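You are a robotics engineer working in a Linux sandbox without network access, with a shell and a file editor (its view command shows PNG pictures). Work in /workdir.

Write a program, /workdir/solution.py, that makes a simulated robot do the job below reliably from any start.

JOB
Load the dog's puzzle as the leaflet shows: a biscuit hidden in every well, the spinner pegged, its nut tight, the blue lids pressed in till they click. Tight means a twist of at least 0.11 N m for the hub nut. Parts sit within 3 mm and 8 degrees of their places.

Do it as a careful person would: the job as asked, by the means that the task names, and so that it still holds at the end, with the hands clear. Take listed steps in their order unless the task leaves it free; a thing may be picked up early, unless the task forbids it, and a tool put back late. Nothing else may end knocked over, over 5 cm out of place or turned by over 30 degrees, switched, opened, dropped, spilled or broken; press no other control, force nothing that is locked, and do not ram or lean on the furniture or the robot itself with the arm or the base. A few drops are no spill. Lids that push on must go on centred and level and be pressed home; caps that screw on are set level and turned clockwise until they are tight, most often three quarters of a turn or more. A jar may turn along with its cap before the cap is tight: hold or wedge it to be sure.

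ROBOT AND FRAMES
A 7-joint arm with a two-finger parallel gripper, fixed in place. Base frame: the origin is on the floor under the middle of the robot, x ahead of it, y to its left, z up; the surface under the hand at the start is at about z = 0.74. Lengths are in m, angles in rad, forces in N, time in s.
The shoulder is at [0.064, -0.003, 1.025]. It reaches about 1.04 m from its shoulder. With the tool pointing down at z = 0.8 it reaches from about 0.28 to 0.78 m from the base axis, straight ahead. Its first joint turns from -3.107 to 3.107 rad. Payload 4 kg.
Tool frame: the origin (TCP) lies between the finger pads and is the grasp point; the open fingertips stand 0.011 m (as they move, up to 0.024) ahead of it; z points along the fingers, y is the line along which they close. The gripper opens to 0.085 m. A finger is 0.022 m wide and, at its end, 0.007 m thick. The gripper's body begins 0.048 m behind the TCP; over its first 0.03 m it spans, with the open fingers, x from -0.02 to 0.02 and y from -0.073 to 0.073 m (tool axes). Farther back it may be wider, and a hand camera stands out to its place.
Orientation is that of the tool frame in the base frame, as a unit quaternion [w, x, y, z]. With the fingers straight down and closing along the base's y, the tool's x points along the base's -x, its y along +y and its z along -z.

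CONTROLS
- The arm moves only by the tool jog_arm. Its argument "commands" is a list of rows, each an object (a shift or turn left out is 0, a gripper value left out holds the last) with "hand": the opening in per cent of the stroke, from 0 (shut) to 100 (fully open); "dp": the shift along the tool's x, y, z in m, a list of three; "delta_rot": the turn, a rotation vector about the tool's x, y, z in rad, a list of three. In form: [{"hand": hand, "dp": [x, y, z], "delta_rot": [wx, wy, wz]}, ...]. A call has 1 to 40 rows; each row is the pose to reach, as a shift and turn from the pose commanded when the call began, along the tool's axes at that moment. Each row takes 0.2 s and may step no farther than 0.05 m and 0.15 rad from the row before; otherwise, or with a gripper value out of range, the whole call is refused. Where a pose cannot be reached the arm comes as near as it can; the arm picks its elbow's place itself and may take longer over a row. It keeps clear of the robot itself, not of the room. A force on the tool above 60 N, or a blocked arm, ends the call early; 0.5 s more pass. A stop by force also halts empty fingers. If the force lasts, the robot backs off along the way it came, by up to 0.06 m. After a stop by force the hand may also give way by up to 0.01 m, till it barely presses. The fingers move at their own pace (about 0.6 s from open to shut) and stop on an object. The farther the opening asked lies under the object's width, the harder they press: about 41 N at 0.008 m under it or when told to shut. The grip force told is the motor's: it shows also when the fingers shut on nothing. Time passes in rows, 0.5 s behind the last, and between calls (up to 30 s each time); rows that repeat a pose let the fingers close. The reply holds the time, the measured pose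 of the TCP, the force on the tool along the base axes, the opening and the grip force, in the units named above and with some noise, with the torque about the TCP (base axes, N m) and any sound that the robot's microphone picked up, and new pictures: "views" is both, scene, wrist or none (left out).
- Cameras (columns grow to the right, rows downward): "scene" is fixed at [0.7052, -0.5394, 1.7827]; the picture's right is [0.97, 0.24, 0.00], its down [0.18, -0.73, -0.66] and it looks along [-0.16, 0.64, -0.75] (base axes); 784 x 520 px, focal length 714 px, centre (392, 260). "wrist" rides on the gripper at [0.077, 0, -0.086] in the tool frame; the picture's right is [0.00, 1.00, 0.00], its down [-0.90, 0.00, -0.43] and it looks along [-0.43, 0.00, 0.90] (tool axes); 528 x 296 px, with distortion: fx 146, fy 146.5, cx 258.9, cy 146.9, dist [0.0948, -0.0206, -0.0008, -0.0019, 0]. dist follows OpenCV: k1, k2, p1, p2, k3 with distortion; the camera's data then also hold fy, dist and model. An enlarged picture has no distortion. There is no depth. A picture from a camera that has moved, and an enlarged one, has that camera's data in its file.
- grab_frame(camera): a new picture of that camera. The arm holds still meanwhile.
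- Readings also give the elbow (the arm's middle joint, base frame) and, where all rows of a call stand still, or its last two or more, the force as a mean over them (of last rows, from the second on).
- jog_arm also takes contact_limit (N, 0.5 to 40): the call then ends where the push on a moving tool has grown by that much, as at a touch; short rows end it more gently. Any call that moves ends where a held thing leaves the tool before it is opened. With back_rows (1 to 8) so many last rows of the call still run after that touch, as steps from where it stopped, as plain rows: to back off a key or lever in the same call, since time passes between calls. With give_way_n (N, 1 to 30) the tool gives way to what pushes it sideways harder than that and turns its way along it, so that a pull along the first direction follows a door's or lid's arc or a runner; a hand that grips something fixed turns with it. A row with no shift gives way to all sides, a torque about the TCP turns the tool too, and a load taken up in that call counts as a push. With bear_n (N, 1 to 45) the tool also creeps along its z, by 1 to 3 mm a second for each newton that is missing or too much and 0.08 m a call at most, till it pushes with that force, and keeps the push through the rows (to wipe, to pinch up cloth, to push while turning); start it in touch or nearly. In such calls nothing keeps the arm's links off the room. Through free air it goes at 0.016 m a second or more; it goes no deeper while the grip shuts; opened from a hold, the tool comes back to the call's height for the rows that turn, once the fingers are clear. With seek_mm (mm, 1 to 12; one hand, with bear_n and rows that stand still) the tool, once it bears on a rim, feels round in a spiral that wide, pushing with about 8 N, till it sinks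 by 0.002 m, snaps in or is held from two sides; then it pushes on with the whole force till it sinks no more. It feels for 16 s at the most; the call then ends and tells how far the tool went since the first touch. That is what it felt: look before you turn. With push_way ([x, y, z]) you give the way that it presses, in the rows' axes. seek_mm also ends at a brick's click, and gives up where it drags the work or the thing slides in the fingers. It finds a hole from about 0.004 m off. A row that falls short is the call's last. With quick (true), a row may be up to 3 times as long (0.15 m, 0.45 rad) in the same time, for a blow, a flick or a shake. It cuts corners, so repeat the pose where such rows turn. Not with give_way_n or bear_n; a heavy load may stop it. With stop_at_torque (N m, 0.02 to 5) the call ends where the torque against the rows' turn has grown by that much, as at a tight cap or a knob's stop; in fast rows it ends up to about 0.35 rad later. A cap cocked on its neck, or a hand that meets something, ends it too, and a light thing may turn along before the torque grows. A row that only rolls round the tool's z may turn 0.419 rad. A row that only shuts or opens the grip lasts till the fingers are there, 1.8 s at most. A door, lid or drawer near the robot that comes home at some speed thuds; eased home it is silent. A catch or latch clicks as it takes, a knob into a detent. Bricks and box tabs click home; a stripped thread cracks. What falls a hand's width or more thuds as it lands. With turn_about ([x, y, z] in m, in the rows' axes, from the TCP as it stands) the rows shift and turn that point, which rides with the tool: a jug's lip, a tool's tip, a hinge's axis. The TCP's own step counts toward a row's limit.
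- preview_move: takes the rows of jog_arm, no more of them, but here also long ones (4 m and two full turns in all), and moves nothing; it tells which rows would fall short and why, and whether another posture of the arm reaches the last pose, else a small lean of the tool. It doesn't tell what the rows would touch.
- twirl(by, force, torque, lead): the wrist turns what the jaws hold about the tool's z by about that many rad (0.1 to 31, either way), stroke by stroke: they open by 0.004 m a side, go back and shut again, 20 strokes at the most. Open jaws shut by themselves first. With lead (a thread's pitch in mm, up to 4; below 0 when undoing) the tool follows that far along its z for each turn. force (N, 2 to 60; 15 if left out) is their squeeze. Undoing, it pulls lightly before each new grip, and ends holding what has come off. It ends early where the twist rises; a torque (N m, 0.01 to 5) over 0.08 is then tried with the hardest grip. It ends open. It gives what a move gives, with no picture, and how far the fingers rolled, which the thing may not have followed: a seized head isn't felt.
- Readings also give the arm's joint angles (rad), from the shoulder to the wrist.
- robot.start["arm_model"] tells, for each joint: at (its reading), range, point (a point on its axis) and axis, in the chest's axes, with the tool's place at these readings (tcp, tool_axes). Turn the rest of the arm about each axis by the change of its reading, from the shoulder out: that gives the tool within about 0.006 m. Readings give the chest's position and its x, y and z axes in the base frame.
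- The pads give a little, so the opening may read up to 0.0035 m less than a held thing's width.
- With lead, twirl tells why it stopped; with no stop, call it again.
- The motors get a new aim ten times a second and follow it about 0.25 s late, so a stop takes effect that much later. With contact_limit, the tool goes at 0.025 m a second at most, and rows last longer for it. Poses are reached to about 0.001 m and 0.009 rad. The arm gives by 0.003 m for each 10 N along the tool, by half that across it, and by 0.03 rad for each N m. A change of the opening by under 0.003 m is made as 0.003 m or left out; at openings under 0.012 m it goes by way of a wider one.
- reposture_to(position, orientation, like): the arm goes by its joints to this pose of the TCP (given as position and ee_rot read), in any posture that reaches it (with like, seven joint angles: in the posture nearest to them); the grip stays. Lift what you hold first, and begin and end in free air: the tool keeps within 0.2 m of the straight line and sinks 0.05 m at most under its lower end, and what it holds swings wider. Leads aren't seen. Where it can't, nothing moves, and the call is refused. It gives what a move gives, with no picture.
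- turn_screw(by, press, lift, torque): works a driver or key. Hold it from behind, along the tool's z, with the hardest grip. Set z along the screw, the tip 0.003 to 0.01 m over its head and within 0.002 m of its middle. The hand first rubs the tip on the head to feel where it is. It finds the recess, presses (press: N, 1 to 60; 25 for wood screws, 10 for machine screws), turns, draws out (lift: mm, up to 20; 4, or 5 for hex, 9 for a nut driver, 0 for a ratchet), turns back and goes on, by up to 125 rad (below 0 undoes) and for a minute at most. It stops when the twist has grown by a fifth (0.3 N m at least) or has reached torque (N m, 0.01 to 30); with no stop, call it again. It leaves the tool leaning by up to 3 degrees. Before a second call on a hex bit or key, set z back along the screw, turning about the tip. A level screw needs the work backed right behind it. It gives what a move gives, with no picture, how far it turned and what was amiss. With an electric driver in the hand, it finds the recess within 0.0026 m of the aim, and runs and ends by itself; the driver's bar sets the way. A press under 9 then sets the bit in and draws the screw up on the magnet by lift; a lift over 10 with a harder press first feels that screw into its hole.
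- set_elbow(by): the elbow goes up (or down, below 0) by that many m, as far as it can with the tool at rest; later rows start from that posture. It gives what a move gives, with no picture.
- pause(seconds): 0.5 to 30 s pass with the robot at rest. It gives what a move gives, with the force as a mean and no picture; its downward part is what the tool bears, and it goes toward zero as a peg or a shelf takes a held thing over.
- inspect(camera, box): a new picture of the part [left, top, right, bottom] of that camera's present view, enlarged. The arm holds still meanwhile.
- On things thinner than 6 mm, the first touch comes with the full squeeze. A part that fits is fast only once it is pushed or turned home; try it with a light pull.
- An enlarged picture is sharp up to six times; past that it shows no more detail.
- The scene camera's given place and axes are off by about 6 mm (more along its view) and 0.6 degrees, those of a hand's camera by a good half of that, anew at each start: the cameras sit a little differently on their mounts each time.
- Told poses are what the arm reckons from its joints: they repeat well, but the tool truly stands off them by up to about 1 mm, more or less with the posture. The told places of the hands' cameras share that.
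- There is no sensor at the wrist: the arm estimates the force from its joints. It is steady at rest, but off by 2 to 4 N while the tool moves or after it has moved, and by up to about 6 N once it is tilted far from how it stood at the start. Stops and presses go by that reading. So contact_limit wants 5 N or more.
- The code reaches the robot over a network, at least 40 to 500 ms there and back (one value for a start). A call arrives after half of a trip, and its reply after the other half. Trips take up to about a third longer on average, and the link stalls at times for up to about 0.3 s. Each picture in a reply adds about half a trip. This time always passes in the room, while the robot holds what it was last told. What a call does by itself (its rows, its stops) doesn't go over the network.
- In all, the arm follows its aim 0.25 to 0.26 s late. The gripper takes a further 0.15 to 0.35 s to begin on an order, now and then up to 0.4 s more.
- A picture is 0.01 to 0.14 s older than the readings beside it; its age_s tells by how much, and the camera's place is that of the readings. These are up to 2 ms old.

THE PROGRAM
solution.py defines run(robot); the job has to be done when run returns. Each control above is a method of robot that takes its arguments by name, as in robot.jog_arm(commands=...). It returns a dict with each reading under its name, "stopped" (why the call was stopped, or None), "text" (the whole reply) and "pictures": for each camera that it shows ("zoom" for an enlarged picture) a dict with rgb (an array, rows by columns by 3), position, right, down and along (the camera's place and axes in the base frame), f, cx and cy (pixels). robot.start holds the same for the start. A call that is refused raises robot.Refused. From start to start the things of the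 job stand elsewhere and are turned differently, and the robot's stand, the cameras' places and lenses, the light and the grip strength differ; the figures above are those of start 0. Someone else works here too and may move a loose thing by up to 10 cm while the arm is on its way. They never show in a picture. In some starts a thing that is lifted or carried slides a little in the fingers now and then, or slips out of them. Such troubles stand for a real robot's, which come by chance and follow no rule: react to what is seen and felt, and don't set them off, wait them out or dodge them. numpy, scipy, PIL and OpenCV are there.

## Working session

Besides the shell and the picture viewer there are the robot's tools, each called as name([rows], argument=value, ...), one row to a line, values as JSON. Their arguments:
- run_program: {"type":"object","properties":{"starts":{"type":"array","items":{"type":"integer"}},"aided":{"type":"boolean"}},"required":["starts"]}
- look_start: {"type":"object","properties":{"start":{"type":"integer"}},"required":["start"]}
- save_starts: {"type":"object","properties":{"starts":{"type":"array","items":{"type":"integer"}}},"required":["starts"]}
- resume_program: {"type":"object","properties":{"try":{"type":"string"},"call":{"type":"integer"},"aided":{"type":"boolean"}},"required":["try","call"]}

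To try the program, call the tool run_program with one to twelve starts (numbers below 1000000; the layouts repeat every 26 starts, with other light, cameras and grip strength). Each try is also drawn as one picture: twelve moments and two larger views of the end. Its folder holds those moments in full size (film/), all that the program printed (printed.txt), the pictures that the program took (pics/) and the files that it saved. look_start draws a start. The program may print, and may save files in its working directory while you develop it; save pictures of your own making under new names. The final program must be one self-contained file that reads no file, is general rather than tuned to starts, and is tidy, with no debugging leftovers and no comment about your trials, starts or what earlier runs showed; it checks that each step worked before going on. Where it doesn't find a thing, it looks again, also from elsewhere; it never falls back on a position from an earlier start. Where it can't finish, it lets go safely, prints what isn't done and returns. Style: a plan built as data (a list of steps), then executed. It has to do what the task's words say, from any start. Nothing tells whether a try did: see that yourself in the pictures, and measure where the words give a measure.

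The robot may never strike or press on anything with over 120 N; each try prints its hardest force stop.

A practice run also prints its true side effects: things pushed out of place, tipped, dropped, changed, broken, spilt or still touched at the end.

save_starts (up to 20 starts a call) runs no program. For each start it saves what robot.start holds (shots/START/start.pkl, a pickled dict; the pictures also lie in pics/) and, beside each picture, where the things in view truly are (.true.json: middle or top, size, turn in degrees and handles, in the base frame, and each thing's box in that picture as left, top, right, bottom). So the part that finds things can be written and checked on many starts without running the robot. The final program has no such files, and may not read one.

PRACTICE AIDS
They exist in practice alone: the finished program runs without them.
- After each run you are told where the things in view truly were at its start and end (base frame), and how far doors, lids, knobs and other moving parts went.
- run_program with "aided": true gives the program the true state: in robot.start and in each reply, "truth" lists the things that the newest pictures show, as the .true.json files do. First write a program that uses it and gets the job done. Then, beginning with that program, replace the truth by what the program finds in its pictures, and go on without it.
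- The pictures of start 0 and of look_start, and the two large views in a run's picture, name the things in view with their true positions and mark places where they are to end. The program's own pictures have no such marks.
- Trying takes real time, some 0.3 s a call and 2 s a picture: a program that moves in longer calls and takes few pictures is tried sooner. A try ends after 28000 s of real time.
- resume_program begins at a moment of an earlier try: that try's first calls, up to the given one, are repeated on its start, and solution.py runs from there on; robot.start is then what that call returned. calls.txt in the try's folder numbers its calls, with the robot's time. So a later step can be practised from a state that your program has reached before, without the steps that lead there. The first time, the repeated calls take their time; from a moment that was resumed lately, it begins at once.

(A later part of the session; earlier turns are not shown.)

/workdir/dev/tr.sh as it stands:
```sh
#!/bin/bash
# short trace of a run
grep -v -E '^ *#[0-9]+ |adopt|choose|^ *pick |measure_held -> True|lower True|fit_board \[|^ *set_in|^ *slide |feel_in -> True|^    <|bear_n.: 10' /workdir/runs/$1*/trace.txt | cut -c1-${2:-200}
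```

```bash
cd /workdir; dev/tr.sh 016_start3 170 | head -130
```

```text
find_board t=0 call=0
calibrate t=8 call=3
board [628.7 444.  773.6] [  0.    0.  -39.3] mount [ 1.5 -2.1  1.1] [-0.2 -0.2 -0.3]
map_obstacles t=38 call=21
    slabs [('[737.9 555.4 739.9] [  -0.   -0. -135.]', 0.23, 61), ('[351.8 752.7 739.9] [  0.   0. -45.]', 0.49, 90)] jars [[0.992 0.114 0.036 0.853]
 [0.917 0.186 0.036 0.861]]
survey t=56 call=30
place biscuit@(-107, 0) t=70 call=48
  held [-4.2  0.1 29.1] [-4.2 -7.7 59.8] gap 0.0231 lean 0.15
  see_seated -> <biscuit [-106.2   -0.2  -16.6] [-0.  0.  0.] 0.97> true-est [-0.3 -0.1 -0.5] tilt 0
place biscuit@(-37, 0) t=116 call=70
  held [-3.8  0.2 28.6] [-4.5 -8.  59.8] gap 0.0231 lean 0.15
  see_seated -> <biscuit [-37.    0.3 -16.5] [ 0. -0. -0.] 1.00> true-est [-0.   0.1 -0.6] tilt 0
place spinner@(-72, 0) t=151 call=90
  held [-13.4  -0.2  36. ] [  30.5  -12.4 -132.7] gap 0.03 lean 0.45
      peck [0. 0.] [-72.1   0.   21.9] [  -0.2    0.1 -140. ] F [-0.8  0.7  0.5]
  see_seated -> <spinner [-72.2   0.1   0.1] [   0.5   -0.5 -139.8] 0.96> true-est [-0.8  0.2  0.8] tilt 0
line_up spinner@(-72, 0) t=194 call=121
  regrip spinner@(-72, 0) [572.4 489.7 811.1] [171.3 -45.9  12.9] t=194 call=121
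  see_seated -> <spinner [-71.3  -0.1   0.2] [ 0.4 -0.7 -9.2] 0.93> true-est [-0.3  0.   0.7] tilt 0
  regrip spinner@(-72, 0) [572.5 489.1 811.1] [-166.   -60.4  -12.5] t=224 call=135
  see_seated -> <spinner [-71.6   0.1   0. ] [ 0.3 -0.5 -0.2] 0.93> true-est [-0.2 -0.3  0.9] tilt 0
place peg@(-72, -38) t=245 call=149
  held [-0.1  0.3 53.2] [-0.2 -0.1 50. ] gap 0.0208 lean 0.0
      peck [0. 0.] [-72.5 -37.6   5.8] [-0.2 -0.2 30.1] F [-0.2  1.  -0.8]
  see_seated -> <peg [-72.  -37.7 -15.5] [-0.1 -0.2 -0. ] 1.00> true-est [ 0.   0.3 -0.6] tilt 0
fasten nut@(-72, 0) <function _wrap.<locals>.g at 0x7f7943737560> t=289 call=180
  held [-0.7  0.3 29.1] [ 0.2 -0.2 48.8] gap 0.0292 lean 0.0
    measure_held -> False [ 0.4  0.2 28.4] [ 1.7  3.1 48.8] 0.86 true-est [-0.8 -0.6 -0.3] tilt 0
      peck [0. 0.] [-71.7   1.   35.3] [  0.1  -0.2 170.3] F [-1.7  1.2  5.2]
      peck [-0.37  0.34] [-72.4  -0.1  32.4] [  0.3  -0.2 170.3] F [0.7 0.3 2. ]
  screw_tight t=332 call=210
    ! 211 twirl {'by': 12, 'force': 20, 'torque': 0.18, 'lead': 1.0} F [-0.4, 0.4, -0.6] gap 0.0443  fingers rolled: 12.008 | strokes: 5
    ! 212 twirl {'by': 12, 'force': 20, 'torque': 0.18, 'lead': 1.0} F [-0.3, 2.9, 0.0] gap 0.0443  fingers rolled: 12.008 | strokes: 5
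    ! 213 twirl {'by': 12, 'force': 20, 'torque': 0.18, 'lead': 1.0} F [-0.6, 0.8, -1.1] gap 0.0443  fingers rolled: 12.008 | strokes: 5
    ! 214 twirl {'by': 12, 'force': 20, 'torque': 0.18, 'lead': 1.0} F [-1.0, 0.1, -0.8] gap 0.0443  fingers rolled: 1.204 | strokes: 3 | stopped: the twist at the wrist 
    see_seated -> <nut [-71.7  -0.3  26.8] [ 0.  0. -6.] 0.73> true-est [-0.5  0.5 -0.9] tilt 0
  see_seated -> <nut [-71.7  -0.3  26.8] [ 0.  0. -6.] 0.73> true-est [-0.5  0.5 -0.9] tilt 0
place biscuit@(25.5, 40) t=520 call=221
  held [-6.1  0.2 29.1] [ -3.7 -14.   29.6] gap 0.0235 lean 0.25
  see_seated -> <biscuit [ 25.6  40.7 -24.3] [ 0.  0. -0.] 1.00> true-est [-0.8 -0.2 -0.8] tilt 0
place biscuit@(104.5, 40) t=556 call=243
  held [-9.6  0.2 28.9] [-11.4 -24.1  49.2] gap 0.0235 lean 0.45
  see_seated -> <biscuit [104.9  41.1 -24.3] [-0.  0.  0.] 1.00> true-est [-0.6  0.2 -0.8] tilt 0
place slider@(25.5, 40) t=590 call=265
  held [-8.9  0.2 40. ] [  2.3 -14.2 -18.6] gap 0.0172 lean 0.25
      peck [4. 0.] [29.1 40.5 -0.8] [ 0.3 -0.3 90.3] F [-1.9 -0.1  4.1]
      peck [3.63 0.34] [29.  39.7 -4.7] [ 0.1 -0.1 90.2] F [1.5 0.1 0. ]
  see_seated -> <slider [28.1 39.9 -7.2] [-0.  -0.   0.2] 0.94> true-est [-0.4 -0.2  0.1] tilt 0
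place slider@(104.5, 40) t=635 call=297
  held [-12.3   0.1  40.1] [ 17.4 -14.7 -98. ] gap 0.0176 lean 0.35
      peck [-4.  0.] [100.6  40.4  -0.6] [   0.6    0.1 -180. ] F [-3.  -1.3  3.9]
      peck [-4.37  0.34] [100.3  40.1  -4.2] [   0.5   -0.  -180. ] F [ 0.8 -0.1 -0.2]
    see_seated -> <slider [104.8  40.1  -5.5] [-0.  -0.1 -0.2] 0.55> true-est [-3.9  2.3 -1.6] tilt 0
  see_seated -> <slider [104.8  40.1  -5.5] [-0.  -0.1 -0.2] 0.55> true-est [-3.9  2.3 -1.6] tilt 0
place biscuit@(18, -40) t=686 call=334
  held [ 3.7  0.2 28.6] [-0.7  8.5 -9.9] gap 0.0239 lean 0.15
  see_seated -> <biscuit [ 18.2 -40.2 -24.5] [-0. -0.  0.] 1.00> true-est [ 0.1  0.9 -0.6] tilt 0
place biscuit@(65, -40) t=724 call=356
  held [-9.5  0.1 28.7] [-19.7 -21.   88.2] gap 0.0239 lean 0.45
  see_seated -> <biscuit [ 63.3 -39.8 -24.3] [-0.  -0.1  0. ] 1.00> true-est [-1.1 -0.  -0.8] tilt 0
place biscuit@(112, -40) t=765 call=379
  held [-3.5  0.2 29.1] [-4.4 -7.8 59.6] gap 0.0235 lean 0.15
  see_seated -> <biscuit [112.6 -39.9 -24.6] [ 0.  0. -0.] 1.00> true-est [-0.5  0.1 -0.5] tilt 0
fasten blue lid@(18, -40) <function _wrap.<locals>.g at 0x7f7943737600> t=809 call=404
  held [-0.3  0.2 39.6] [ 0.  -0.1 20. ] gap 0.0176 lean 0.0
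      peck [0. 0.] [ 18.5 -39.7  -1. ] [-0.  -0.2 60.1] F [-3.7 -0.6  3.1]
      peck [-0.37  0.34] [ 17.5 -39.5  -0.9] [ 0.  -0.3 60.1] F [-0.6 -3.1  3.1]
      peck [ 0.06 -0.7 ] [ 18.5 -40.4  -3.6] [-0.  -0.2 60.1] F [-0.8 -0.5 -1.7]
  press_home t=850 call=436
    ! 437 jog_arm {'bear_n': 15} F [-3.0, -1.6, 13.4] gap 0.0176  
    ! 438 jog_arm {'bear_n': 25} F [-3.5, -1.5, 18.0] gap 0.0176  
    ! 439 jog_arm {'bear_n': 35} F [-8.3, -6.7, 28.9] gap 0.0176  heard: snap
  see_seated -> <blue lid [ 18.6 -37.9  -4.7] [ 0.  -0.1 -0. ] 0.97> true-est [-1.7 -1.8 -2.4] tilt 0
PRINT press blue lid 1 in: the blue lid stands too high
recover t=858 call=443
fasten blue lid@(18, -40) <function _wrap.<locals>.g at 0x7f7943737600> t=858 call=443
  see_seated -> <blue lid [ 18.1 -40.1  -3.3] [-0.  0. -0.] 1.00> true-est [ 0.  -0.1 -3.7] tilt 0
  regrip blue lid@(18, -40) t=862 call=447
  press_home t=875 call=454
    ! 455 jog_arm {'bear_n': 15} F [-4.7, -3.3, 12.6] gap 0.0172  
    ! 456 jog_arm {'bear_n': 25} F [-4.2, -2.3, 17.5] gap 0.0172  
    ! 457 jog_arm {'bear_n': 35} F [-5.1, -4.1, 23.6] gap 0.0168  
    ! 458 jog_arm {'bear_n': 45} F [-10.9, -8.5, 38.6] gap 0.0168  
    ! 459 jog_arm {'bear_n': 45} F [-12.3, -9.6, 43.7] gap 0.0168  
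PRINT press blue lid 1 in: the lid does not click
recover t=881 call=460
fasten blue lid@(18, -40) <function _wrap.<locals>.g at 0x7f7943737600> t=888 call=463
  see_seated -> <blue lid [ 18.1 -40.1  -3.1] [-0.  0. -0.] 1.00> true-est [-0.3 -0.1 -4. ] tilt 0
  regrip blue lid@(18, -40) t=891 call=467
  press_home t=904 call=474
    ! 475 jog_arm {'bear_n': 15} F [-6.0, -4.1, 12.7] gap 0.0172  
    ! 476 jog_arm {'bear_n': 25} F [-5.3, -3.7, 16.6] gap 0.0172  
    ! 477 jog_arm {'bear_n': 35} F [-5.3, -4.0, 23.7] gap 0.0168  
    ! 478 jog_arm {'bear_n': 45} F [-11.0, -8.3, 39.3] gap 0.0168  
    ! 479 jog_arm {'bear_n': 45} F [-12.7, -9.5, 43.3] gap 0.0168  
PRINT press blue lid 1 in: the lid does not click
recover t=911 call=480
fasten blue lid@(18, -40) <function _wrap.<locals>.g at 0x7f7943737600> t=917 call=483
  see_seated -> <blue lid [ 18.1 -40.2  -3.3] [-0.  0. -0.] 1.00> true-est [-0.3  0.1 -3.8] tilt 0
  regrip blue lid@(18, -40) t=920 call=487
  press_home t=934 call=494
    ! 495 jog_arm {'bear_n': 15} F [-6.2, -5.1, 11.7] gap 0.0172  
    ! 496 jog_arm {'bear_n': 25} F [-6.5, -4.4, 15.6] gap 0.0172  
    ! 497 jog_arm {'bear_n': 35} F [-5.7, -7.7, 24.4] gap 0.0168  
    ! 498 jog_arm {'bear_n': 45} F [-11.8, -12.2, 39.2] gap 0.0168  
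    ! 499 jog_arm {'bear_n': 45} F [-13.1, -13.2, 43.3] gap 0.0168  
PRINT press blue lid 1 in: the lid does not click
recover t=940 call=500
fasten blue lid@(18, -40) <function _wrap.<locals>.g at 0x7f7943737600> t=948 call=503
  see_seated -> <blue lid [ 18.2 -40.1  -3.5] [-0.  0. -0.] 1.00> true-est [-0.2 -0.1 -3.6] tilt 0
  regrip blue lid@(18, -40) t=951 call=507
  press_home t=964 call=514
    ! 515 jog_arm {'bear_n': 15} F [-4.6, -4.0, 13.5] gap 0.0172  
    ! 516 jog_arm {'bear_n': 25} F [-5.7, -4.8, 16.8] gap 0.0172  
    ! 517 jog_arm {'bear_n': 35} F [-7.4, -6.0, 24.1] gap 0.0172  
    ! 518 jog_arm {'bear_n': 45} F [-11.6, -9.3, 38.5] gap 0.0172  
    ! 519 jog_arm {'bear_n': 45} F [-13.4, -10.6, 43.8] gap 0.0168  
PRINT press blue lid 1 in: the lid does not click
recover t=971 call=520
fasten blue lid@(18, -40) <function _wrap.<locals>.g at 0x7f7943737600> t=977 call=523
  see_seated -> <blue lid [ 18.1 -40.2  -3.2] [-0.  0. -0.] 1.00> true-est [-0.6  0.1 -3.9] tilt 0
  regrip blue lid@(18, -40) t=981 call=527
  press_home t=994 call=534
    ! 535 jog_arm {'bear_n': 15} F [-5.1, -4.2, 13.0] gap 0.0172  
    ! 536 jog_arm {'bear_n': 25} F [-2.8, -3.8, 18.5] gap 0.0172  
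    ! 537 jog_arm {'bear_n': 35} F [-5.3, -4.1, 24.4] gap 0.0168  
    ! 538 jog_arm {'bear_n': 45} F [-10.6, -8.0, 38.2] gap 0.0168  
    ! 539 jog_arm {'bear_n': 45} F [-12.3, -9.3, 43.3] gap 0.0168  
PRINT press blue lid 1 in: the lid does not click
```

```bash
cd /workdir && wc -l src/* && cat src/10_base* src/20_shapes*
```

```text
   82 src/10_base.py
  167 src/20_shapes.py
  283 src/30_vision.py
  131 src/35_find.py
   93 src/36_room.py
  127 src/40_arm.py
  219 src/45_plan.py
  537 src/50_job.py
   55 src/60_run.py
 1694 total
"""Loads the dog's puzzle as its leaflet shows.

The job is the list of steps that make_plan() builds. Every part is found in pictures, measured from close by with a
fit of its outline, gripped, measured again in the fingers, set into its seat by touch and checked there.
Lengths are in m and angles in rad; a pose is a 4 x 4 matrix.
"""
from contextlib import suppress
from dataclasses import dataclass
from functools import partial
from itertools import combinations

import cv2
import numpy as np
from numpy.linalg import inv, norm
from scipy import ndimage
from scipy.sparse.csgraph import dijkstra
from scipy.spatial.transform import Rotation

MM = 0.001
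UP = np.array([0.0, 0.0, 1.0])


class Trouble(Exception):
    """A step did not work out."""


# ---------------------------------------------------------------------------------------------------------- poses

def pose(place=(0, 0, 0), turn=(0, 0, 0)):
    result = np.eye(4)
    result[:3, :3] = cv2.Rodrigues(np.array(turn, float))[0]
    result[:3, 3] = place
    return result


def spin(angle):
    return pose(turn=(0, 0, angle))


def pitch(angle):
    return pose(turn=(0, angle, 0))


def shifted(frame, by):
    return pose(by) @ frame


def apply(frame, points):
    return np.asarray(points) @ frame[:3, :3].T + frame[:3, 3]


def turn_of(frame):
    return Rotation.from_matrix(frame[:3, :3]).as_rotvec()


def yaw_of(frame):
    return np.arctan2(frame[1, 0] - frame[0, 1], frame[0, 0] + frame[1, 1])


def tilt_of(frame):
    return np.arccos(np.clip(frame[2, 2], -1, 1))


def level_at(frame, z):
    """A level pose at height z with the place and the turn that frame has from above."""
    return pose([*frame[:2, 3], z], (0, 0, yaw_of(frame)))


def apart(a, b):
    """The distance of two poses as seen from above."""
    return norm(a[:2, 3] - b[:2, 3])


def heading(angle):
    return np.array([np.cos(angle), np.sin(angle), 0.0])


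def tool_pose(place, yaw, lean=0.0):
    """Fingers down with the camera's side towards yaw, then leant about the line along which they close."""
    return pose(place, (0, 0, yaw)) @ pose(turn=(np.pi, 0, 0)) @ pitch(lean)


# --------------------------------------------------------------------------------------------------------- shapes

def lathe(*profile):
    """The corners of a convex turned piece, from (radius, height) pairs in mm."""
    angles = np.arange(48) * np.pi / 24
    return np.vstack([np.c_[r * np.cos(angles), r * np.sin(angles), np.full(48, z)] for r, z in profile]) * MM


def prism(sides, *profile):
    """The corners of a prism with blunt edges, from (flat's distance, corner's distance, height) in mm."""
    corners = []
    for flat, corner, z in profile:
        half = min(np.arccos(flat / corner), np.pi / sides)
        corners += [corner * heading(2 * np.pi * k / sides + side * half) + z * UP
                    for k in range(sides) for side in (-1, 1)]
    return np.array(corners) * MM


def block(x, y, z):
    return np.array([[a, b, c] for a in x for b in y for c in z])


def circle(x, y, z, radius):
    """Points on a rim given in mm, each with the direction away from its middle."""
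    outward = np.array([heading(a) for a in np.linspace(0, 2 * np.pi, int(16 + 1.5 * radius), endpoint=False)])
    return np.c_[(np.array([x, y, z]) + radius * outward) * MM, outward]


def rectangle(x, y, half_x, half_y, way):
    """Points on a rectangle given in mm, each with the direction out of it (way 1) or into it (way -1)."""
    rows = []
    for side in (-1, 1):
        rows += [[(x + t) * MM, (y + side * half_y) * MM, 0, 0, side * way, 0] for t in np.arange(3 - half_x, half_x - 2, 5)]
        rows += [[(x + side * half_x) * MM, (y + t) * MM, 0, side * way, 0, 0] for t in np.arange(3 - half_y, half_y - 2, 5)]
    return np.array(rows)


@dataclass(frozen=True, eq=False)
class Kind:
    """A kind of part. Its frame lies in the middle of its underside, z up."""
    name: str
    solids: tuple           # convex pieces
    radius: float
    height: float
    colour: tuple           # log of red over green, and of green over blue
    tint: tuple             # weights of log red, green and blue whose sum is higher on the part than round it
    contrast: float         # by how much at least
    face: float             # the height of what shows most of it from above
    waist: float            # the height at which it is gripped
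    width: float            # its width there
    grip_floor: float       # the fingertips stay above this height
    tilts: tuple            # at which it can lie on a flat top, other than upright
    sides: int = 0          # how many turns of it look alike; 0 for a round part
    rims: tuple = ()        # rims that show in its top
    most_lean: float = 1.7  # of the fingers against its axis, when it is set in


KNOB = (lathe((7.6, 11), (7.6, 17)), lathe((7.6, 17), (8.8, 24), (8.8, 29), (7, 31)))
BISCUIT = Kind(
    'biscuit', (lathe((10.3, 0), (11.9, 2), (11.9, 13), (10.3, 15)),), 12 * MM, 15 * MM,
    colour=(0.38, 0.5), tint=(0.4, 0.4, 0.2), contrast=0.02, face=15 * MM,
    waist=7.5 * MM, width=24 * MM, grip_floor=3.5 * MM, tilts=(1.57,), rims=(circle(0, 0, 15, 10.4),))
SPINNER = Kind(
    'spinner', (lathe((55, 0), (55.8, 0.8), (55.8, 9.2), (55, 10)), lathe((15, 10), (15, 25))), 56 * MM, 25 * MM,
    colour=(-0.55, 0.1), tint=(-1, 1, 0), contrast=0.15, face=10 * MM,
    waist=18 * MM, width=30 * MM, grip_floor=12.5 * MM, tilts=(), sides=1,
    rims=(circle(0, -38, 9.7, 7.3), circle(0, 35, 9.7, 13.1), circle(0, 0, 25, 5.4)))
PEG = Kind(
    'peg', (lathe((6, 0), (6.8, 1), (6.8, 26.5)), lathe((10.4, 26.3), (10.4, 42.3), (9.7, 43))), 10.5 * MM, 43 * MM,
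    colour=(0.66, 0.17), tint=(1, -1, 0), contrast=0.1, face=38 * MM,
    waist=34 * MM, width=21 * MM, grip_floor=29 * MM, tilts=(1.5, np.pi))
NUT = Kind(
    'nut', (lathe((7.3, 0), (7.3, 5.3)), prism(6, (13.6, 14.8, 5.3), (13.6, 14.8, 15.5), (12.3, 13.3, 16.9))),
    15 * MM, 17 * MM, colour=(0.13, 0.1), tint=(-1.5, 0, 0.7), contrast=0.1, face=15 * MM,
    waist=10.5 * MM, width=30 * MM, grip_floor=5 * MM, tilts=(1.57, np.pi), sides=6, most_lean=0.06)
SLIDER = Kind(
    'slider', (prism(4, (19.7, 27, 0), (19.7, 27, 10.5), (18.9, 26, 11.3)), *KNOB), 27 * MM, 31 * MM,
    colour=(0.2, 0.67), tint=(0, 1, -1), contrast=0.1, face=11 * MM,
    waist=25 * MM, width=17.6 * MM, grip_floor=15 * MM, tilts=(1.57, 2.1), sides=4)
LID = Kind(
    'blue lid', (lathe((18.75, 0), (18.75, 10.6), (18, 11.4)), *KNOB), 19 * MM, 31 * MM,
    colour=(-0.18, -0.3), tint=(-1, 0, 1), contrast=0.2, face=11 * MM,
    waist=25 * MM, width=17.6 * MM, grip_floor=15 * MM, tilts=(1.57, 2.06), most_lean=0.4)
KINDS = (SPINNER, SLIDER, LID, PEG, NUT, BISCUIT)

# The board's frame lies in the middle of its top, x along it towards the lids' end. Its layout is in mm.
BOARD_HALF = np.array([140, 78]) * MM
BOARD_THICKNESS = 33.7 * MM
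STUD = (-72, 0)
PEG_HOLE = (-72, -38)
SPINNER_WELLS = ((-107, 0), (-37, 0))
TRACK_WELLS = ((25.5, 40), (104.5, 40))
LID_WELLS = ((18, -40), (65, -40), (112, -40))
STUD_SOLID = lathe((5, 0), (5, 25), (3, 35)) + np.array([*STUD, 0]) * MM
BOARD_EDGES = np.vstack(
    [rectangle(0, 0, 140.1, 78.1, -1), rectangle(65, 40, 59.9, 20.4, 1), circle(*PEG_HOLE, 0, 7.3)]
    + [circle(*well, 0, 14.3) for well in SPINNER_WELLS]
    + [circle(*well, -8, 14.3) for well in TRACK_WELLS + LID_WELLS]
    + [circle(*well, 0, 19.4) for well in LID_WELLS])


def board_solid(board):
    return apply(board, block((-BOARD_HALF[0], BOARD_HALF[0]), (-BOARD_HALF[1], BOARD_HALF[1]), (-BOARD_THICKNESS, 0)))


@dataclass(eq=False)
class Part:
    kind: Kind
    pose: np.ndarray
    share: float = 1.0      # of its edges that were found where they belong

    def solids(self):
        return [apply(self.pose, solid) for solid in self.kind.solids]

    def middle(self):
        return apply(self.pose, UP * self.kind.height / 2)

    def bottom(self):
        return np.vstack(self.solids())[:, 2].min()

    def moved(self, by):
        return Part(self.kind, by @ self.pose, self.share)

    def upright(self):
        return tilt_of(self.pose) < 0.13

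    def is_at(self, other):
        return self.kind is other.kind and norm((self.middle() - other.middle())[:2]) < 1.2 * self.kind.radius

    def surroundings(self, margin=12 * MM):
        half = np.array([-1, 1]) * (self.kind.radius + margin)
        return self.middle() + block(half, half, np.array([-0.5, 0.5]) * self.kind.height)


def fingertip(gap):
    """How far the fingertips stand ahead of the TCP at this opening."""
    return np.sqrt(0.0572 ** 2 - (gap / 2 - 0.0049) ** 2) - 0.0327


def hand_solids(gap):
    """The pieces of the hand that its own camera sees, in the tool's frame."""
    tip, inner = fingertip(gap), gap / 2
    pieces = [block((-0.022, 0.03), (-0.04, 0.04), (-0.06, -0.048))]
    for side in (-1, 1):
        pad = block((-0.0115, 0.0115), side * np.array([inner, inner + 0.008]), (tip - 0.04, tip))
        link = block((-0.014, 0.014), side * np.array([inner + 0.005, inner + 0.016]), (tip - 0.045, tip - 0.013))
        knuckle = np.vstack([block((-0.02, 0.02), side * np.array([inner, inner + 0.03]), [tip - 0.04]),
                             block((-0.02, 0.02), side * np.array([0.008, 0.075]), [-0.06])])
        pieces += [pad, link, knuckle]
    return pieces


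def hand_balls(gap):
    """Balls (x, y, z, radius) that cover the hand and the wrist, in the tool's frame."""
    tip, inner = fingertip(gap), gap / 2
    balls = [(0, 0, -0.068, 0.03), (0.085, 0, -0.1, 0.027), (0.055, 0, -0.115, 0.022), (-0.047, 0, -0.108, 0.025),
             (0, 0, -0.3095, 0.065)]
    balls += [(0, 0, -z, 0.048) for z in np.arange(0.115, 0.3, 0.03)]
    for side in (-1, 1):
        for x in (-0.007, 0, 0.007):
            balls += [(x, side * (inner + 0.0035), tip - back, 0.004) for back in (0.004, 0.011)]
            balls += [(x, side * (inner + 0.008), tip - back, 0.008) for back in (0.021, 0.032)]
        balls += [(0, side * (inner + 0.016), tip - 0.046, 0.018), (0, side * (0.036 + inner / 2), -0.045, 0.019),
                  (0, side * 0.054, -0.068, 0.021), (0.06, side * 0.028, -0.15, 0.025)]
    return np.array(balls)
```

```bash
cd /workdir && cat src/30_vision* src/35_find*
```

```text
# ----------------------------------------------------------------------------------------- pictures and edge fits

class Mount:
    """Where a camera sits in the frame that carries it."""

    def __init__(self, frame):
        self.frame = frame


def told_camera(picture):
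    frame = pose(picture['position'])
    frame[:3, :3] = Rotation.from_matrix(np.c_[picture['right'], picture['down'], picture['along']]).as_matrix()
    return frame


class View:
    """A picture without distortion. The hand's camera is carried by the tool, the scene camera by the base."""

    def __init__(self, picture, mount, carrier=np.eye(4), hidden_by=()):
        self.rgb = np.asarray(picture['rgb'])
        self.focal = float(picture['f'])
        self.centre = np.array([picture['cx'], picture['cy']], float)
        self.mount, self.carrier = mount, carrier
        smooth = cv2.GaussianBlur(self.rgb.astype(np.float32), (0, 0), 0.8)
        self.planes, self.log = cv2.split(smooth), np.log(smooth + 25)
        self.hand_mask = self.cover(hidden_by, 3)

    def camera(self):
        return self.carrier @ self.mount.frame

    def project(self, points, camera=None):
        seen = apply(inv(self.camera() if camera is None else camera), points)
        return self.centre + self.focal * seen[..., :2] / np.maximum(seen[..., 2:], 0.005)

    def scale(self, point):
        """Pixels for a metre at this point."""
        return self.focal / max(apply(inv(self.camera()), point)[2], 0.02)

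    def on_level(self, pixel, z):
        """The point at height z that this pixel shows."""
        camera = self.camera()
        ray = camera[:3, :3] @ np.r_[(np.asarray(pixel) - self.centre) / self.focal, 1]
        return camera[:3, 3] + ray * (z - camera[2, 3]) / ray[2]

    def cover(self, solids, margin=0):
        """The mask of what these convex pieces cover."""
        mask = np.zeros(self.rgb.shape[:2], np.uint8)
        for solid in solids:
            hull = cv2.convexHull(np.clip(self.project(solid), -4000, 4000).round().astype(np.int32))
            cv2.fillConvexPoly(mask, hull, 1)
        return cv2.dilate(mask, np.ones((2 * margin + 1,) * 2, np.uint8))

    def hidden(self, covered_by=()):
        """The mask of the hand and of these pieces."""
        return self.hand_mask | self.cover(covered_by, 3) if len(covered_by) else self.hand_mask

    def channel(self, tint):
        return self.log @ np.array(tint, np.float32)


def sample(image, pixels, outside=np.nan):
    return ndimage.map_coordinates(image, [pixels[..., 1], pixels[..., 0]], order=1, cval=outside, output=float)


def rim_samples(view, frame, rims):
    """Rim points (in frame), their pixels, and the picture's direction across the rim."""
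    points, outward = rims[:, :3], rims[:, 3:]
    pixels = view.project(apply(frame, points))
    along = view.project(apply(frame, points + 1e-4 * np.cross(UP, outward))) - pixels
    across = np.c_[along[:, 1], -along[:, 0]] / (norm(along, axis=1)[:, None] + 1e-12)
    away = view.project(apply(frame, points + 1e-4 * outward)) - pixels
    return points, pixels, across * np.sign((across * away).sum(1))[:, None]


def outline_samples(view, frame, solids):
    """The like for the outline of convex pieces, with the directions pointing into them."""
    corners = [view.project(apply(frame, solid)).astype(np.float32) for solid in solids]
    hulls = [cv2.convexHull(c, returnPoints=False).ravel() for c in corners]
    found = []
    for solid, corner, first in zip(solids, corners, hulls):
        second = np.roll(first, -1)
        step = corner[second] - corner[first]
        length = norm(step, axis=1) + 1e-6
        run = np.r_[0, np.cumsum(length)]
        at = np.linspace(0, run[-1], int(np.clip(run[-1] / 4, 40, 160)), endpoint=False)
        edge = np.searchsorted(run, at, 'right') - 1
        share = ((at - run[edge]) / length[edge])[:, None]
        points = solid[first[edge]] * (1 - share) + solid[second[edge]] * share
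        pixels = view.project(apply(frame, points))
        free = np.ones(len(at), bool)
        for other, hull in zip(corners, hulls):
            if other is not corner:
                free &= [cv2.pointPolygonTest(other[hull], (float(u), float(v)), True) < -1 for u, v in pixels]
        found.append((points[free], pixels[free], (np.c_[-step[edge, 1], step[edge, 0]] / length[edge, None])[free]))
    return [np.concatenate(column) for column in zip(*found)]


@dataclass
class Edges:
    """Model points matched to the edges of one picture."""
    view: View
    points: np.ndarray
    across: np.ndarray
    found_at: np.ndarray
    visible: int

    def misses(self, frame, camera=None):
        return (self.view.project(apply(frame, self.points), camera) * self.across).sum(1) - self.found_at


def sharpen(view, pixels, across):
    """How far across from these pixels the colour changes fastest: that is where an edge lies, on any ground."""
    offsets = np.arange(-5, 6) / 2
    line = pixels[:, None] + offsets[None, :, None] * across[:, None]
    beside = across[:, None, ::-1] * (1, -1)
    colours = [sample(plane, line - beside, 0) + sample(plane, line + beside, 0) for plane in view.planes]
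    change = norm(np.gradient(colours, axis=2), axis=0)
    best = (change * np.exp(-(offsets / 3) ** 2)).argmax(axis=1).clip(1, len(offsets) - 2)
    before, peak, after = (change[np.arange(len(best)), best + k] for k in (-1, 0, 1))
    return offsets[best] + 0.25 * np.clip((before - after) / (before - 2 * peak + after - 1e-9), -1, 1)


def match_edges(view, image, samples, hidden, reach, least, signed=True):
    """Looks across each sample, reach pixels either way, for the steepest rise of the image."""
    points, pixels, across = samples
    offsets = np.arange(-2 * np.ceil(reach), 2 * np.ceil(reach) + 1) / 2
    line = pixels[:, None] + offsets[None, :, None] * across[:, None]
    visible = sample(hidden, pixels, 1) == 0
    left, right = (sample(image, line + side * across[:, None, ::-1] * (1, -1)) for side in (-1, 1))
    slope = np.gradient(left + right, axis=1)
    slope = np.nan_to_num(slope if signed else abs(slope)) * (sample(hidden, line, 1) == 0)
    peaks = slope > least + 0.75 * abs(left - right)
    peaks[:, 1:-1] &= (slope[:, 1:-1] >= slope[:, :-2]) & (slope[:, 1:-1] > slope[:, 2:])
    peaks[:, [0, -1]] = False
    offset = offsets[np.argmax(peaks * slope * (1 - 0.5 * (offsets / offsets[-1]) ** 2), axis=1)]
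    offset = offset + sharpen(view, pixels + offset[:, None] * across, across)
    good = visible & peaks.any(axis=1)
    return Edges(view, points[good], across[good], ((pixels * across).sum(1) + offset)[good], int(visible.sum()))


def board_matcher(view, covered_by=()):
    """A function that matches the board's rims in this picture, for a pose and a reach in m."""
    image = view.channel((0, 0.7, 0.3))

    def match(frame, reach):
        hidden = view.hidden([*covered_by, apply(frame, STUD_SOLID)])
        return match_edges(view, image, rim_samples(view, frame, BOARD_EDGES), hidden,
                           max(2.5, reach * view.scale(frame[:3, 3])), 0.015)
    return match


def part_matcher(view, kind, floor=0.0):
    """The like for a part's outline above a floor and for the near side of its rims.

    A biscuit may be lighter or darker than the table.
    """
    image = view.channel(kind.tint)

    def match(frame, reach):
        outline = outline_samples(view, frame, kind.solids)
        samples = [[column[apply(frame, outline[0])[:, 2] > floor] for column in outline]]
        eye = apply(inv(frame), view.camera()[:3, 3])
        for rim in kind.rims if eye[2] > kind.height else ():
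            found = rim_samples(view, frame, rim[rim[:, 3:] @ eye > 0])
            over = view.cover([apply(frame, solid) for solid in kind.solids if solid[:, 2].max() > rim[0, 2] + 1 * MM], 2)
            samples.append([column[sample(over, found[1], 1) == 0] for column in found])
        return match_edges(view, image, [np.concatenate(column) for column in zip(*samples)], view.hidden(),
                           max(2.5, reach * view.scale(frame[:3, 3])), 0.01, signed=kind is not BISCUIT)
    return match


def top_matcher(view, kind):
    """The like for the top of a biscuit in a well, which is lighter than the gap round it."""
    image = -view.channel(kind.tint)

    def match(frame, reach):
        return match_edges(view, image, rim_samples(view, frame, kind.rims[0]), view.hidden(),
                           max(2.5, reach * view.scale(frame[:3, 3])), 0.015)
    return match


def solve(misses, start, spreads, tolerance):
    """Robust Gauss-Newton steps; spreads tell how far each unknown may be expected to lie from zero."""
    x = start.copy()
    for _ in range(4):
        miss = misses(x)
        slopes = np.stack([(misses(x + step) - miss) / 1e-6 for step in 1e-6 * np.eye(len(x))], axis=1)
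        weights = 0.5 / (1 + (miss / tolerance) ** 2)
        x -= np.linalg.solve(slopes.T @ (weights[:, None] * slopes) + np.diag(spreads ** -2.0),
                             slopes.T @ (weights * miss) + x / spreads ** 2)
    return x


def fit_pose(matchers, guess, spreads, reaches, axes=None, mount_spreads=()):
    """Fits a pose to edges. Returns it and, for each picture, the share of the visible edges that lie on the model.

    The spreads are those of a shift and a turn along axes (a pose; the guess if left out). With mount_spreads the
    camera's mount is fitted too, and updated.
    """
    axes = guess if axes is None else axes
    rest = inv(axes) @ guess
    spreads = np.r_[spreads, mount_spreads]
    x, frame, edges = np.zeros(len(spreads)), guess, []

    def misses(trial):
        moved = axes @ pose(trial[:3], trial[3:6]) @ rest
        change = pose(trial[6:9] - x[6:9], trial[9:] - x[9:]) if len(mount_spreads) else np.eye(4)
        return np.concatenate([e.misses(moved, e.view.camera() @ change) for e in edges])

    for reach in reaches:
        edges = [match(frame, reach) for match in matchers]
        better = solve(misses, x, spreads, max(0.6, 0.25 * reach * edges[0].view.scale(frame[:3, 3])))
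        if len(mount_spreads):
            mount = edges[0].view.mount
            mount.frame = mount.frame @ pose(better[6:9] - x[6:9], better[9:] - x[9:])
        x = better
        frame = axes @ pose(x[:3], x[3:6]) @ rest
    shares = [(abs(e.misses(frame)) < max(1.0, 0.35 * MM * e.view.scale(frame[:3, 3]))).sum() / max(e.visible, 30)
              for e in edges]
    return frame, np.array(shares)


class Grid:
    """A square piece of a level plane, as seen from above: rows run along y, columns along x."""

    def __init__(self, middle, half, cell):
        self.corner, self.cell = np.asarray(middle[:2]) - half, cell
        self.size = int(round(2 * half / cell)) + 1
        self.xy = self.corner + cell * np.stack(np.meshgrid(*[np.arange(self.size)] * 2), axis=-1)

    def cells(self, points):
        return (np.asarray(points)[..., :2] - self.corner) / self.cell

    def warp(self, view, image, z, outside=0):
        """The image of a view as it would lie on the plane at height z."""
        camera = inv(view.camera())
        onto = np.c_[camera[:3, 0] * self.cell, camera[:3, 1] * self.cell, apply(camera, np.r_[self.corner, z])]
        lens = np.array([[view.focal, 0, view.centre[0]], [0, view.focal, view.centre[1]], [0, 0, 1]])
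        top = cv2.warpPerspective(image, lens @ onto, (self.size,) * 2, flags=cv2.INTER_LINEAR | cv2.WARP_INVERSE_MAP,
                                  borderMode=cv2.BORDER_REPLICATE if outside is None else cv2.BORDER_CONSTANT,
                                  borderValue=outside or 0)
        if outside is not None:
            steps = np.arange(self.size)
            top[onto[2, 0] * steps + onto[2, 1] * steps[:, None] + onto[2, 2] <= 0] = outside
        return top

    def seen(self, view, z, covered_by=()):
        free = 1 - view.hidden(covered_by)
        return self.warp(view, free.astype(np.float32), z) > 0.99


def board_pattern(cell, yaw):
    """The board from above, light with dark wells on a darker ground."""
    half = int(0.17 / cell)
    grid = Grid((0, 0), half * cell, cell)
    xy = grid.xy @ spin(yaw)[:2, :2]
    beyond = (abs(xy) - BOARD_HALF).max(axis=-1)
    pattern = np.where(beyond < 0, 1.0, 0.0)
    for spot, radius in [(w, 14) for w in SPINNER_WELLS + TRACK_WELLS] + [(w, 17) for w in LID_WELLS] + [(PEG_HOLE, 7)]:
        pattern[norm(xy - np.array(spot) * MM, axis=-1) < radius * MM] = 0
    region = beyond < 0.012
    pattern = (pattern - ndimage.gaussian_filter(pattern, 0.012 / cell)) * region
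    pattern[region] -= pattern[region].mean()
    return pattern.astype(np.float32)


def search_board(view, z, middle, half, covered_by=()):
    """The pose at which the board fits this picture best, and the share of its edges that do."""
    grid = Grid(middle, half, 4 * MM)
    top = grid.warp(view, view.channel((0, 0.7, 0.3)), z, None)
    detail = np.tanh((top - cv2.GaussianBlur(top, (0, 0), 3)) / 0.12) * grid.seen(view, z, covered_by)
    guesses = []
    for yaw in np.arange(0, 2 * np.pi, np.pi / 45):
        score = cv2.filter2D(detail.astype(np.float32), -1, board_pattern(grid.cell, yaw), borderType=cv2.BORDER_CONSTANT)
        _, best, _, (column, row) = cv2.minMaxLoc(score)
        guesses.append((best, pose([*grid.xy[row, column], z], (0, 0, yaw))))
    guesses.sort(key=lambda guess: -guess[0])
    fits = [fit_pose([board_matcher(view, covered_by)], guess, (0.02, 0.02, 0.01, 0.01, 0.01, 0.1),
                     np.array([8, 5, 3, 2, 1]) * MM) for _, guess in guesses[:5]]
    frame, shares = max(fits, key=lambda fit: fit[1][0])
    return frame, shares[0]


# -------------------------------------------------------------------------------------------------- finding parts

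BAKED = (1, 0.8, -1)     # the tint that tells a biscuit's top from wood


def spot_parts(kind, views, grid, level, covered_by):
    """Spots that stand out all round as such a part would, the clearest first."""
    total, count = np.zeros((2, grid.size, grid.size))
    face = level + kind.face
    tint, margin = (BAKED, 2 * MM) if kind is BISCUIT else (kind.tint, 4 * MM)
    ring = (kind.radius + margin) / grid.cell * np.array([heading(a)[1::-1] for a in np.arange(12) * np.pi / 6])
    disc = cv2.getStructuringElement(cv2.MORPH_ELLIPSE, (2 * int(0.8 * kind.radius / grid.cell) + 1,) * 2)
    for view in views:
        top = grid.warp(view, view.channel(tint), face, None)
        seen = ndimage.minimum_filter(grid.seen(view, face, covered_by), int(min(1.5 * kind.radius, 0.03) / grid.cell))
        around = np.sort([np.roll(top, tuple(step), (0, 1)) for step in ring.round().astype(int)], axis=0)
        total += seen * (cv2.filter2D(top, -1, disc / disc.sum()) - around[-6:-2].mean(axis=0))
        count += seen
    score = total / np.maximum(count + 0.5, 1)
    peaks = (score == ndimage.maximum_filter(score, int(2.5 * kind.radius / grid.cell))) & (score > kind.contrast)
    return grid.xy[peaks][np.argsort(-score[peaks])]


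def resting(kind, xy, level, tilt=0.0, towards=0.0, twist=0.0):
    """A part that rests on a level with its middle over xy, tipped towards a direction."""
    frame = spin(towards) @ pitch(tilt) @ spin(twist)
    middle = apply(frame, UP * kind.height / 2)
    lowest = apply(frame, np.vstack(kind.solids))[:, 2].min()
    return Part(kind, shifted(frame, (xy[0] - middle[0], xy[1] - middle[1], level - lowest)))


def showing(views, part):
    """Those of the views that show this part free of the hand and the picture's border."""
    corners = block((-1, 1), (-1, 1), [0]) * min(0.7 * part.kind.radius, 13 * MM) + part.middle()
    return [view for view in views if sample(view.hidden(), view.project(corners), 1).max() == 0]


def has_colour(part, views, floor=0.0):
    """Whether the pictures show the part's colour where it is taken to be, above a floor."""
    solids = [np.maximum(solid, (-np.inf, -np.inf, floor)) for solid in part.solids()]
    logs = np.vstack([view.log[view.cover(solids) > view.hidden()] for view in views])
    return len(logs) > 0 and norm(np.median(-np.diff(logs), axis=0) - part.kind.colour) < 0.3


def clearest(parts):
    return max(parts, key=lambda part: part.share)


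def refit(guess, views, slack, sink, tip, matcher=part_matcher):
    """Fits a part that may lie off the guess by about slack sideways, sink in height and tip in its tilt."""
    kind = guess.kind
    turn = 0.3 if kind.sides or not guess.upright() else 1e-4
    frame, shares = fit_pose([matcher(view, kind) for view in views], guess.pose, (slack, slack, sink, tip, tip, turn),
                             np.r_[np.geomspace(1.3 * slack, 1 * MM, 4), 0.8 * MM], pose(guess.middle()))
    return Part(kind, frame, shares.mean())


def turns_of(part, views):
    """The turns of a part about its own axis that are worth a fit: for the spinner, that which shows its holes."""
    kind = part.kind
    if kind is not SPINNER:
        yaws = np.arange(0, 2 * np.pi / kind.sides, 0.4) if kind.sides else [0]
        return [Part(kind, part.pose @ spin(yaw)) for yaw in yaws]
    holes = np.vstack([rim[:, :3] - rim[:, 3:] * inward for rim in kind.rims[:2] for inward in (3 * MM, 6 * MM)])
    frames = [part.pose @ spin(yaw) for yaw in np.arange(0, 2 * np.pi, 0.04)]
    points, paleness = np.array([apply(frame, holes) for frame in frames]), 0
    for view in views:
        green = sample(np.where(view.hidden(), np.nan, view.channel(kind.tint)), view.project(points))
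        if np.isfinite(green).any():
            paleness += np.nansum(np.nanmedian(green) - green, axis=1)
    return [Part(kind, frames[np.argmax(paleness)])]


def fit_upright(kind, views, xy, level):
    guess = resting(kind, xy, level)
    sink = 4 * MM if kind is BISCUIT else 1 * MM
    if kind in (SPINNER, PEG):
        guess = refit(guess, views, 12 * MM, sink, 0.002)
    return clearest(refit(turned, views, 5 * MM, sink, 0.002) for turned in turns_of(guess, views))


def fit_resting(kind, views, xy, level):
    """Fits a part near xy on a level, whether it stands, leans on something or lies."""
    upright = fit_upright(kind, views, xy, level)
    if upright.share > 0.8:
        return upright
    ways, fits = np.arange(10) * np.pi / 5, []
    for way in ways:
        leaning = resting(kind, xy, level, 0.4 if kind is BISCUIT else 0.25, way, yaw_of(upright.pose) - way)
        fits.append(refit(leaning, views, 6 * MM, 3 * MM, 0.25))
        fits += [refit(resting(kind, xy, level, tilt, way), views, 6 * MM, 1 * MM, 0.01) for tilt in kind.tilts]
    tipped = refit(clearest(fits), views, 2 * MM, 1 * MM, 0.03)
    if kind is BISCUIT and tilt_of(tipped.pose) > np.pi / 2:
        tipped.pose = tipped.pose @ pose(kind.height * UP, (np.pi, 0, 0))
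    return tipped if tipped.share > upright.share + 0.08 and -3 * MM < tipped.bottom() - level < 9 * MM else upright


def find_parts(kind, views, grid, level, covered_by, tipped):
    """Parts of this kind that the pictures show on a level; with tipped, also those that don't stand upright."""
    found = []
    for rank, xy in enumerate(spot_parts(kind, views, grid, level, covered_by)[:40 if kind is BISCUIT else 12]):
        guess = resting(kind, xy, level)
        near = showing(views, guess)
        if near and (kind is PEG or has_colour(guess, near)):
            part = (fit_resting if tipped and rank < 12 else fit_upright)(kind, near, xy, level)
            if part.share > (0.42 if part.upright() else 0.55) and has_colour(part, near):
                found.append(part)
    return found


def fit_held(guess, view, slide, tip):
    """Fits a part given in the tool's frame, which may have slid along the pads and tipped between them."""
    kind = guess.kind
    axes = view.carrier @ pose(apply(guess.pose, kind.waist * UP))
    frame, shares = fit_pose([part_matcher(view, kind)], view.carrier @ guess.pose,
                             (max(slide, 1 * MM), 1 * MM, slide, 0.003, tip, 0.05 if kind.sides else 1e-4),
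                             np.geomspace(max(slide, 2 * MM), 0.8 * MM, 5), axes)
    return Part(kind, inv(view.carrier) @ frame, shares[0])


def find_slide(held, view):
    """The part in the fingers, however it has slid or tipped there."""
    waist = pose(apply(held.pose, held.kind.waist * UP))
    found = fit_held(held, view, 3 * MM, 0.05)
    if found.share > 0.8:
        return found
    other = clearest(fit_held(held.moved(waist @ pose((x * MM, 0, z * MM), (0, tip, 0)) @ inv(waist)), view, 4 * MM, 0.15)
                     for x, z in ((0, 0), (0, 6), (-5, 3), (5, 3)) for tip in (0, -0.3, 0.3))
    return other if other.share > found.share + 0.08 else found
```

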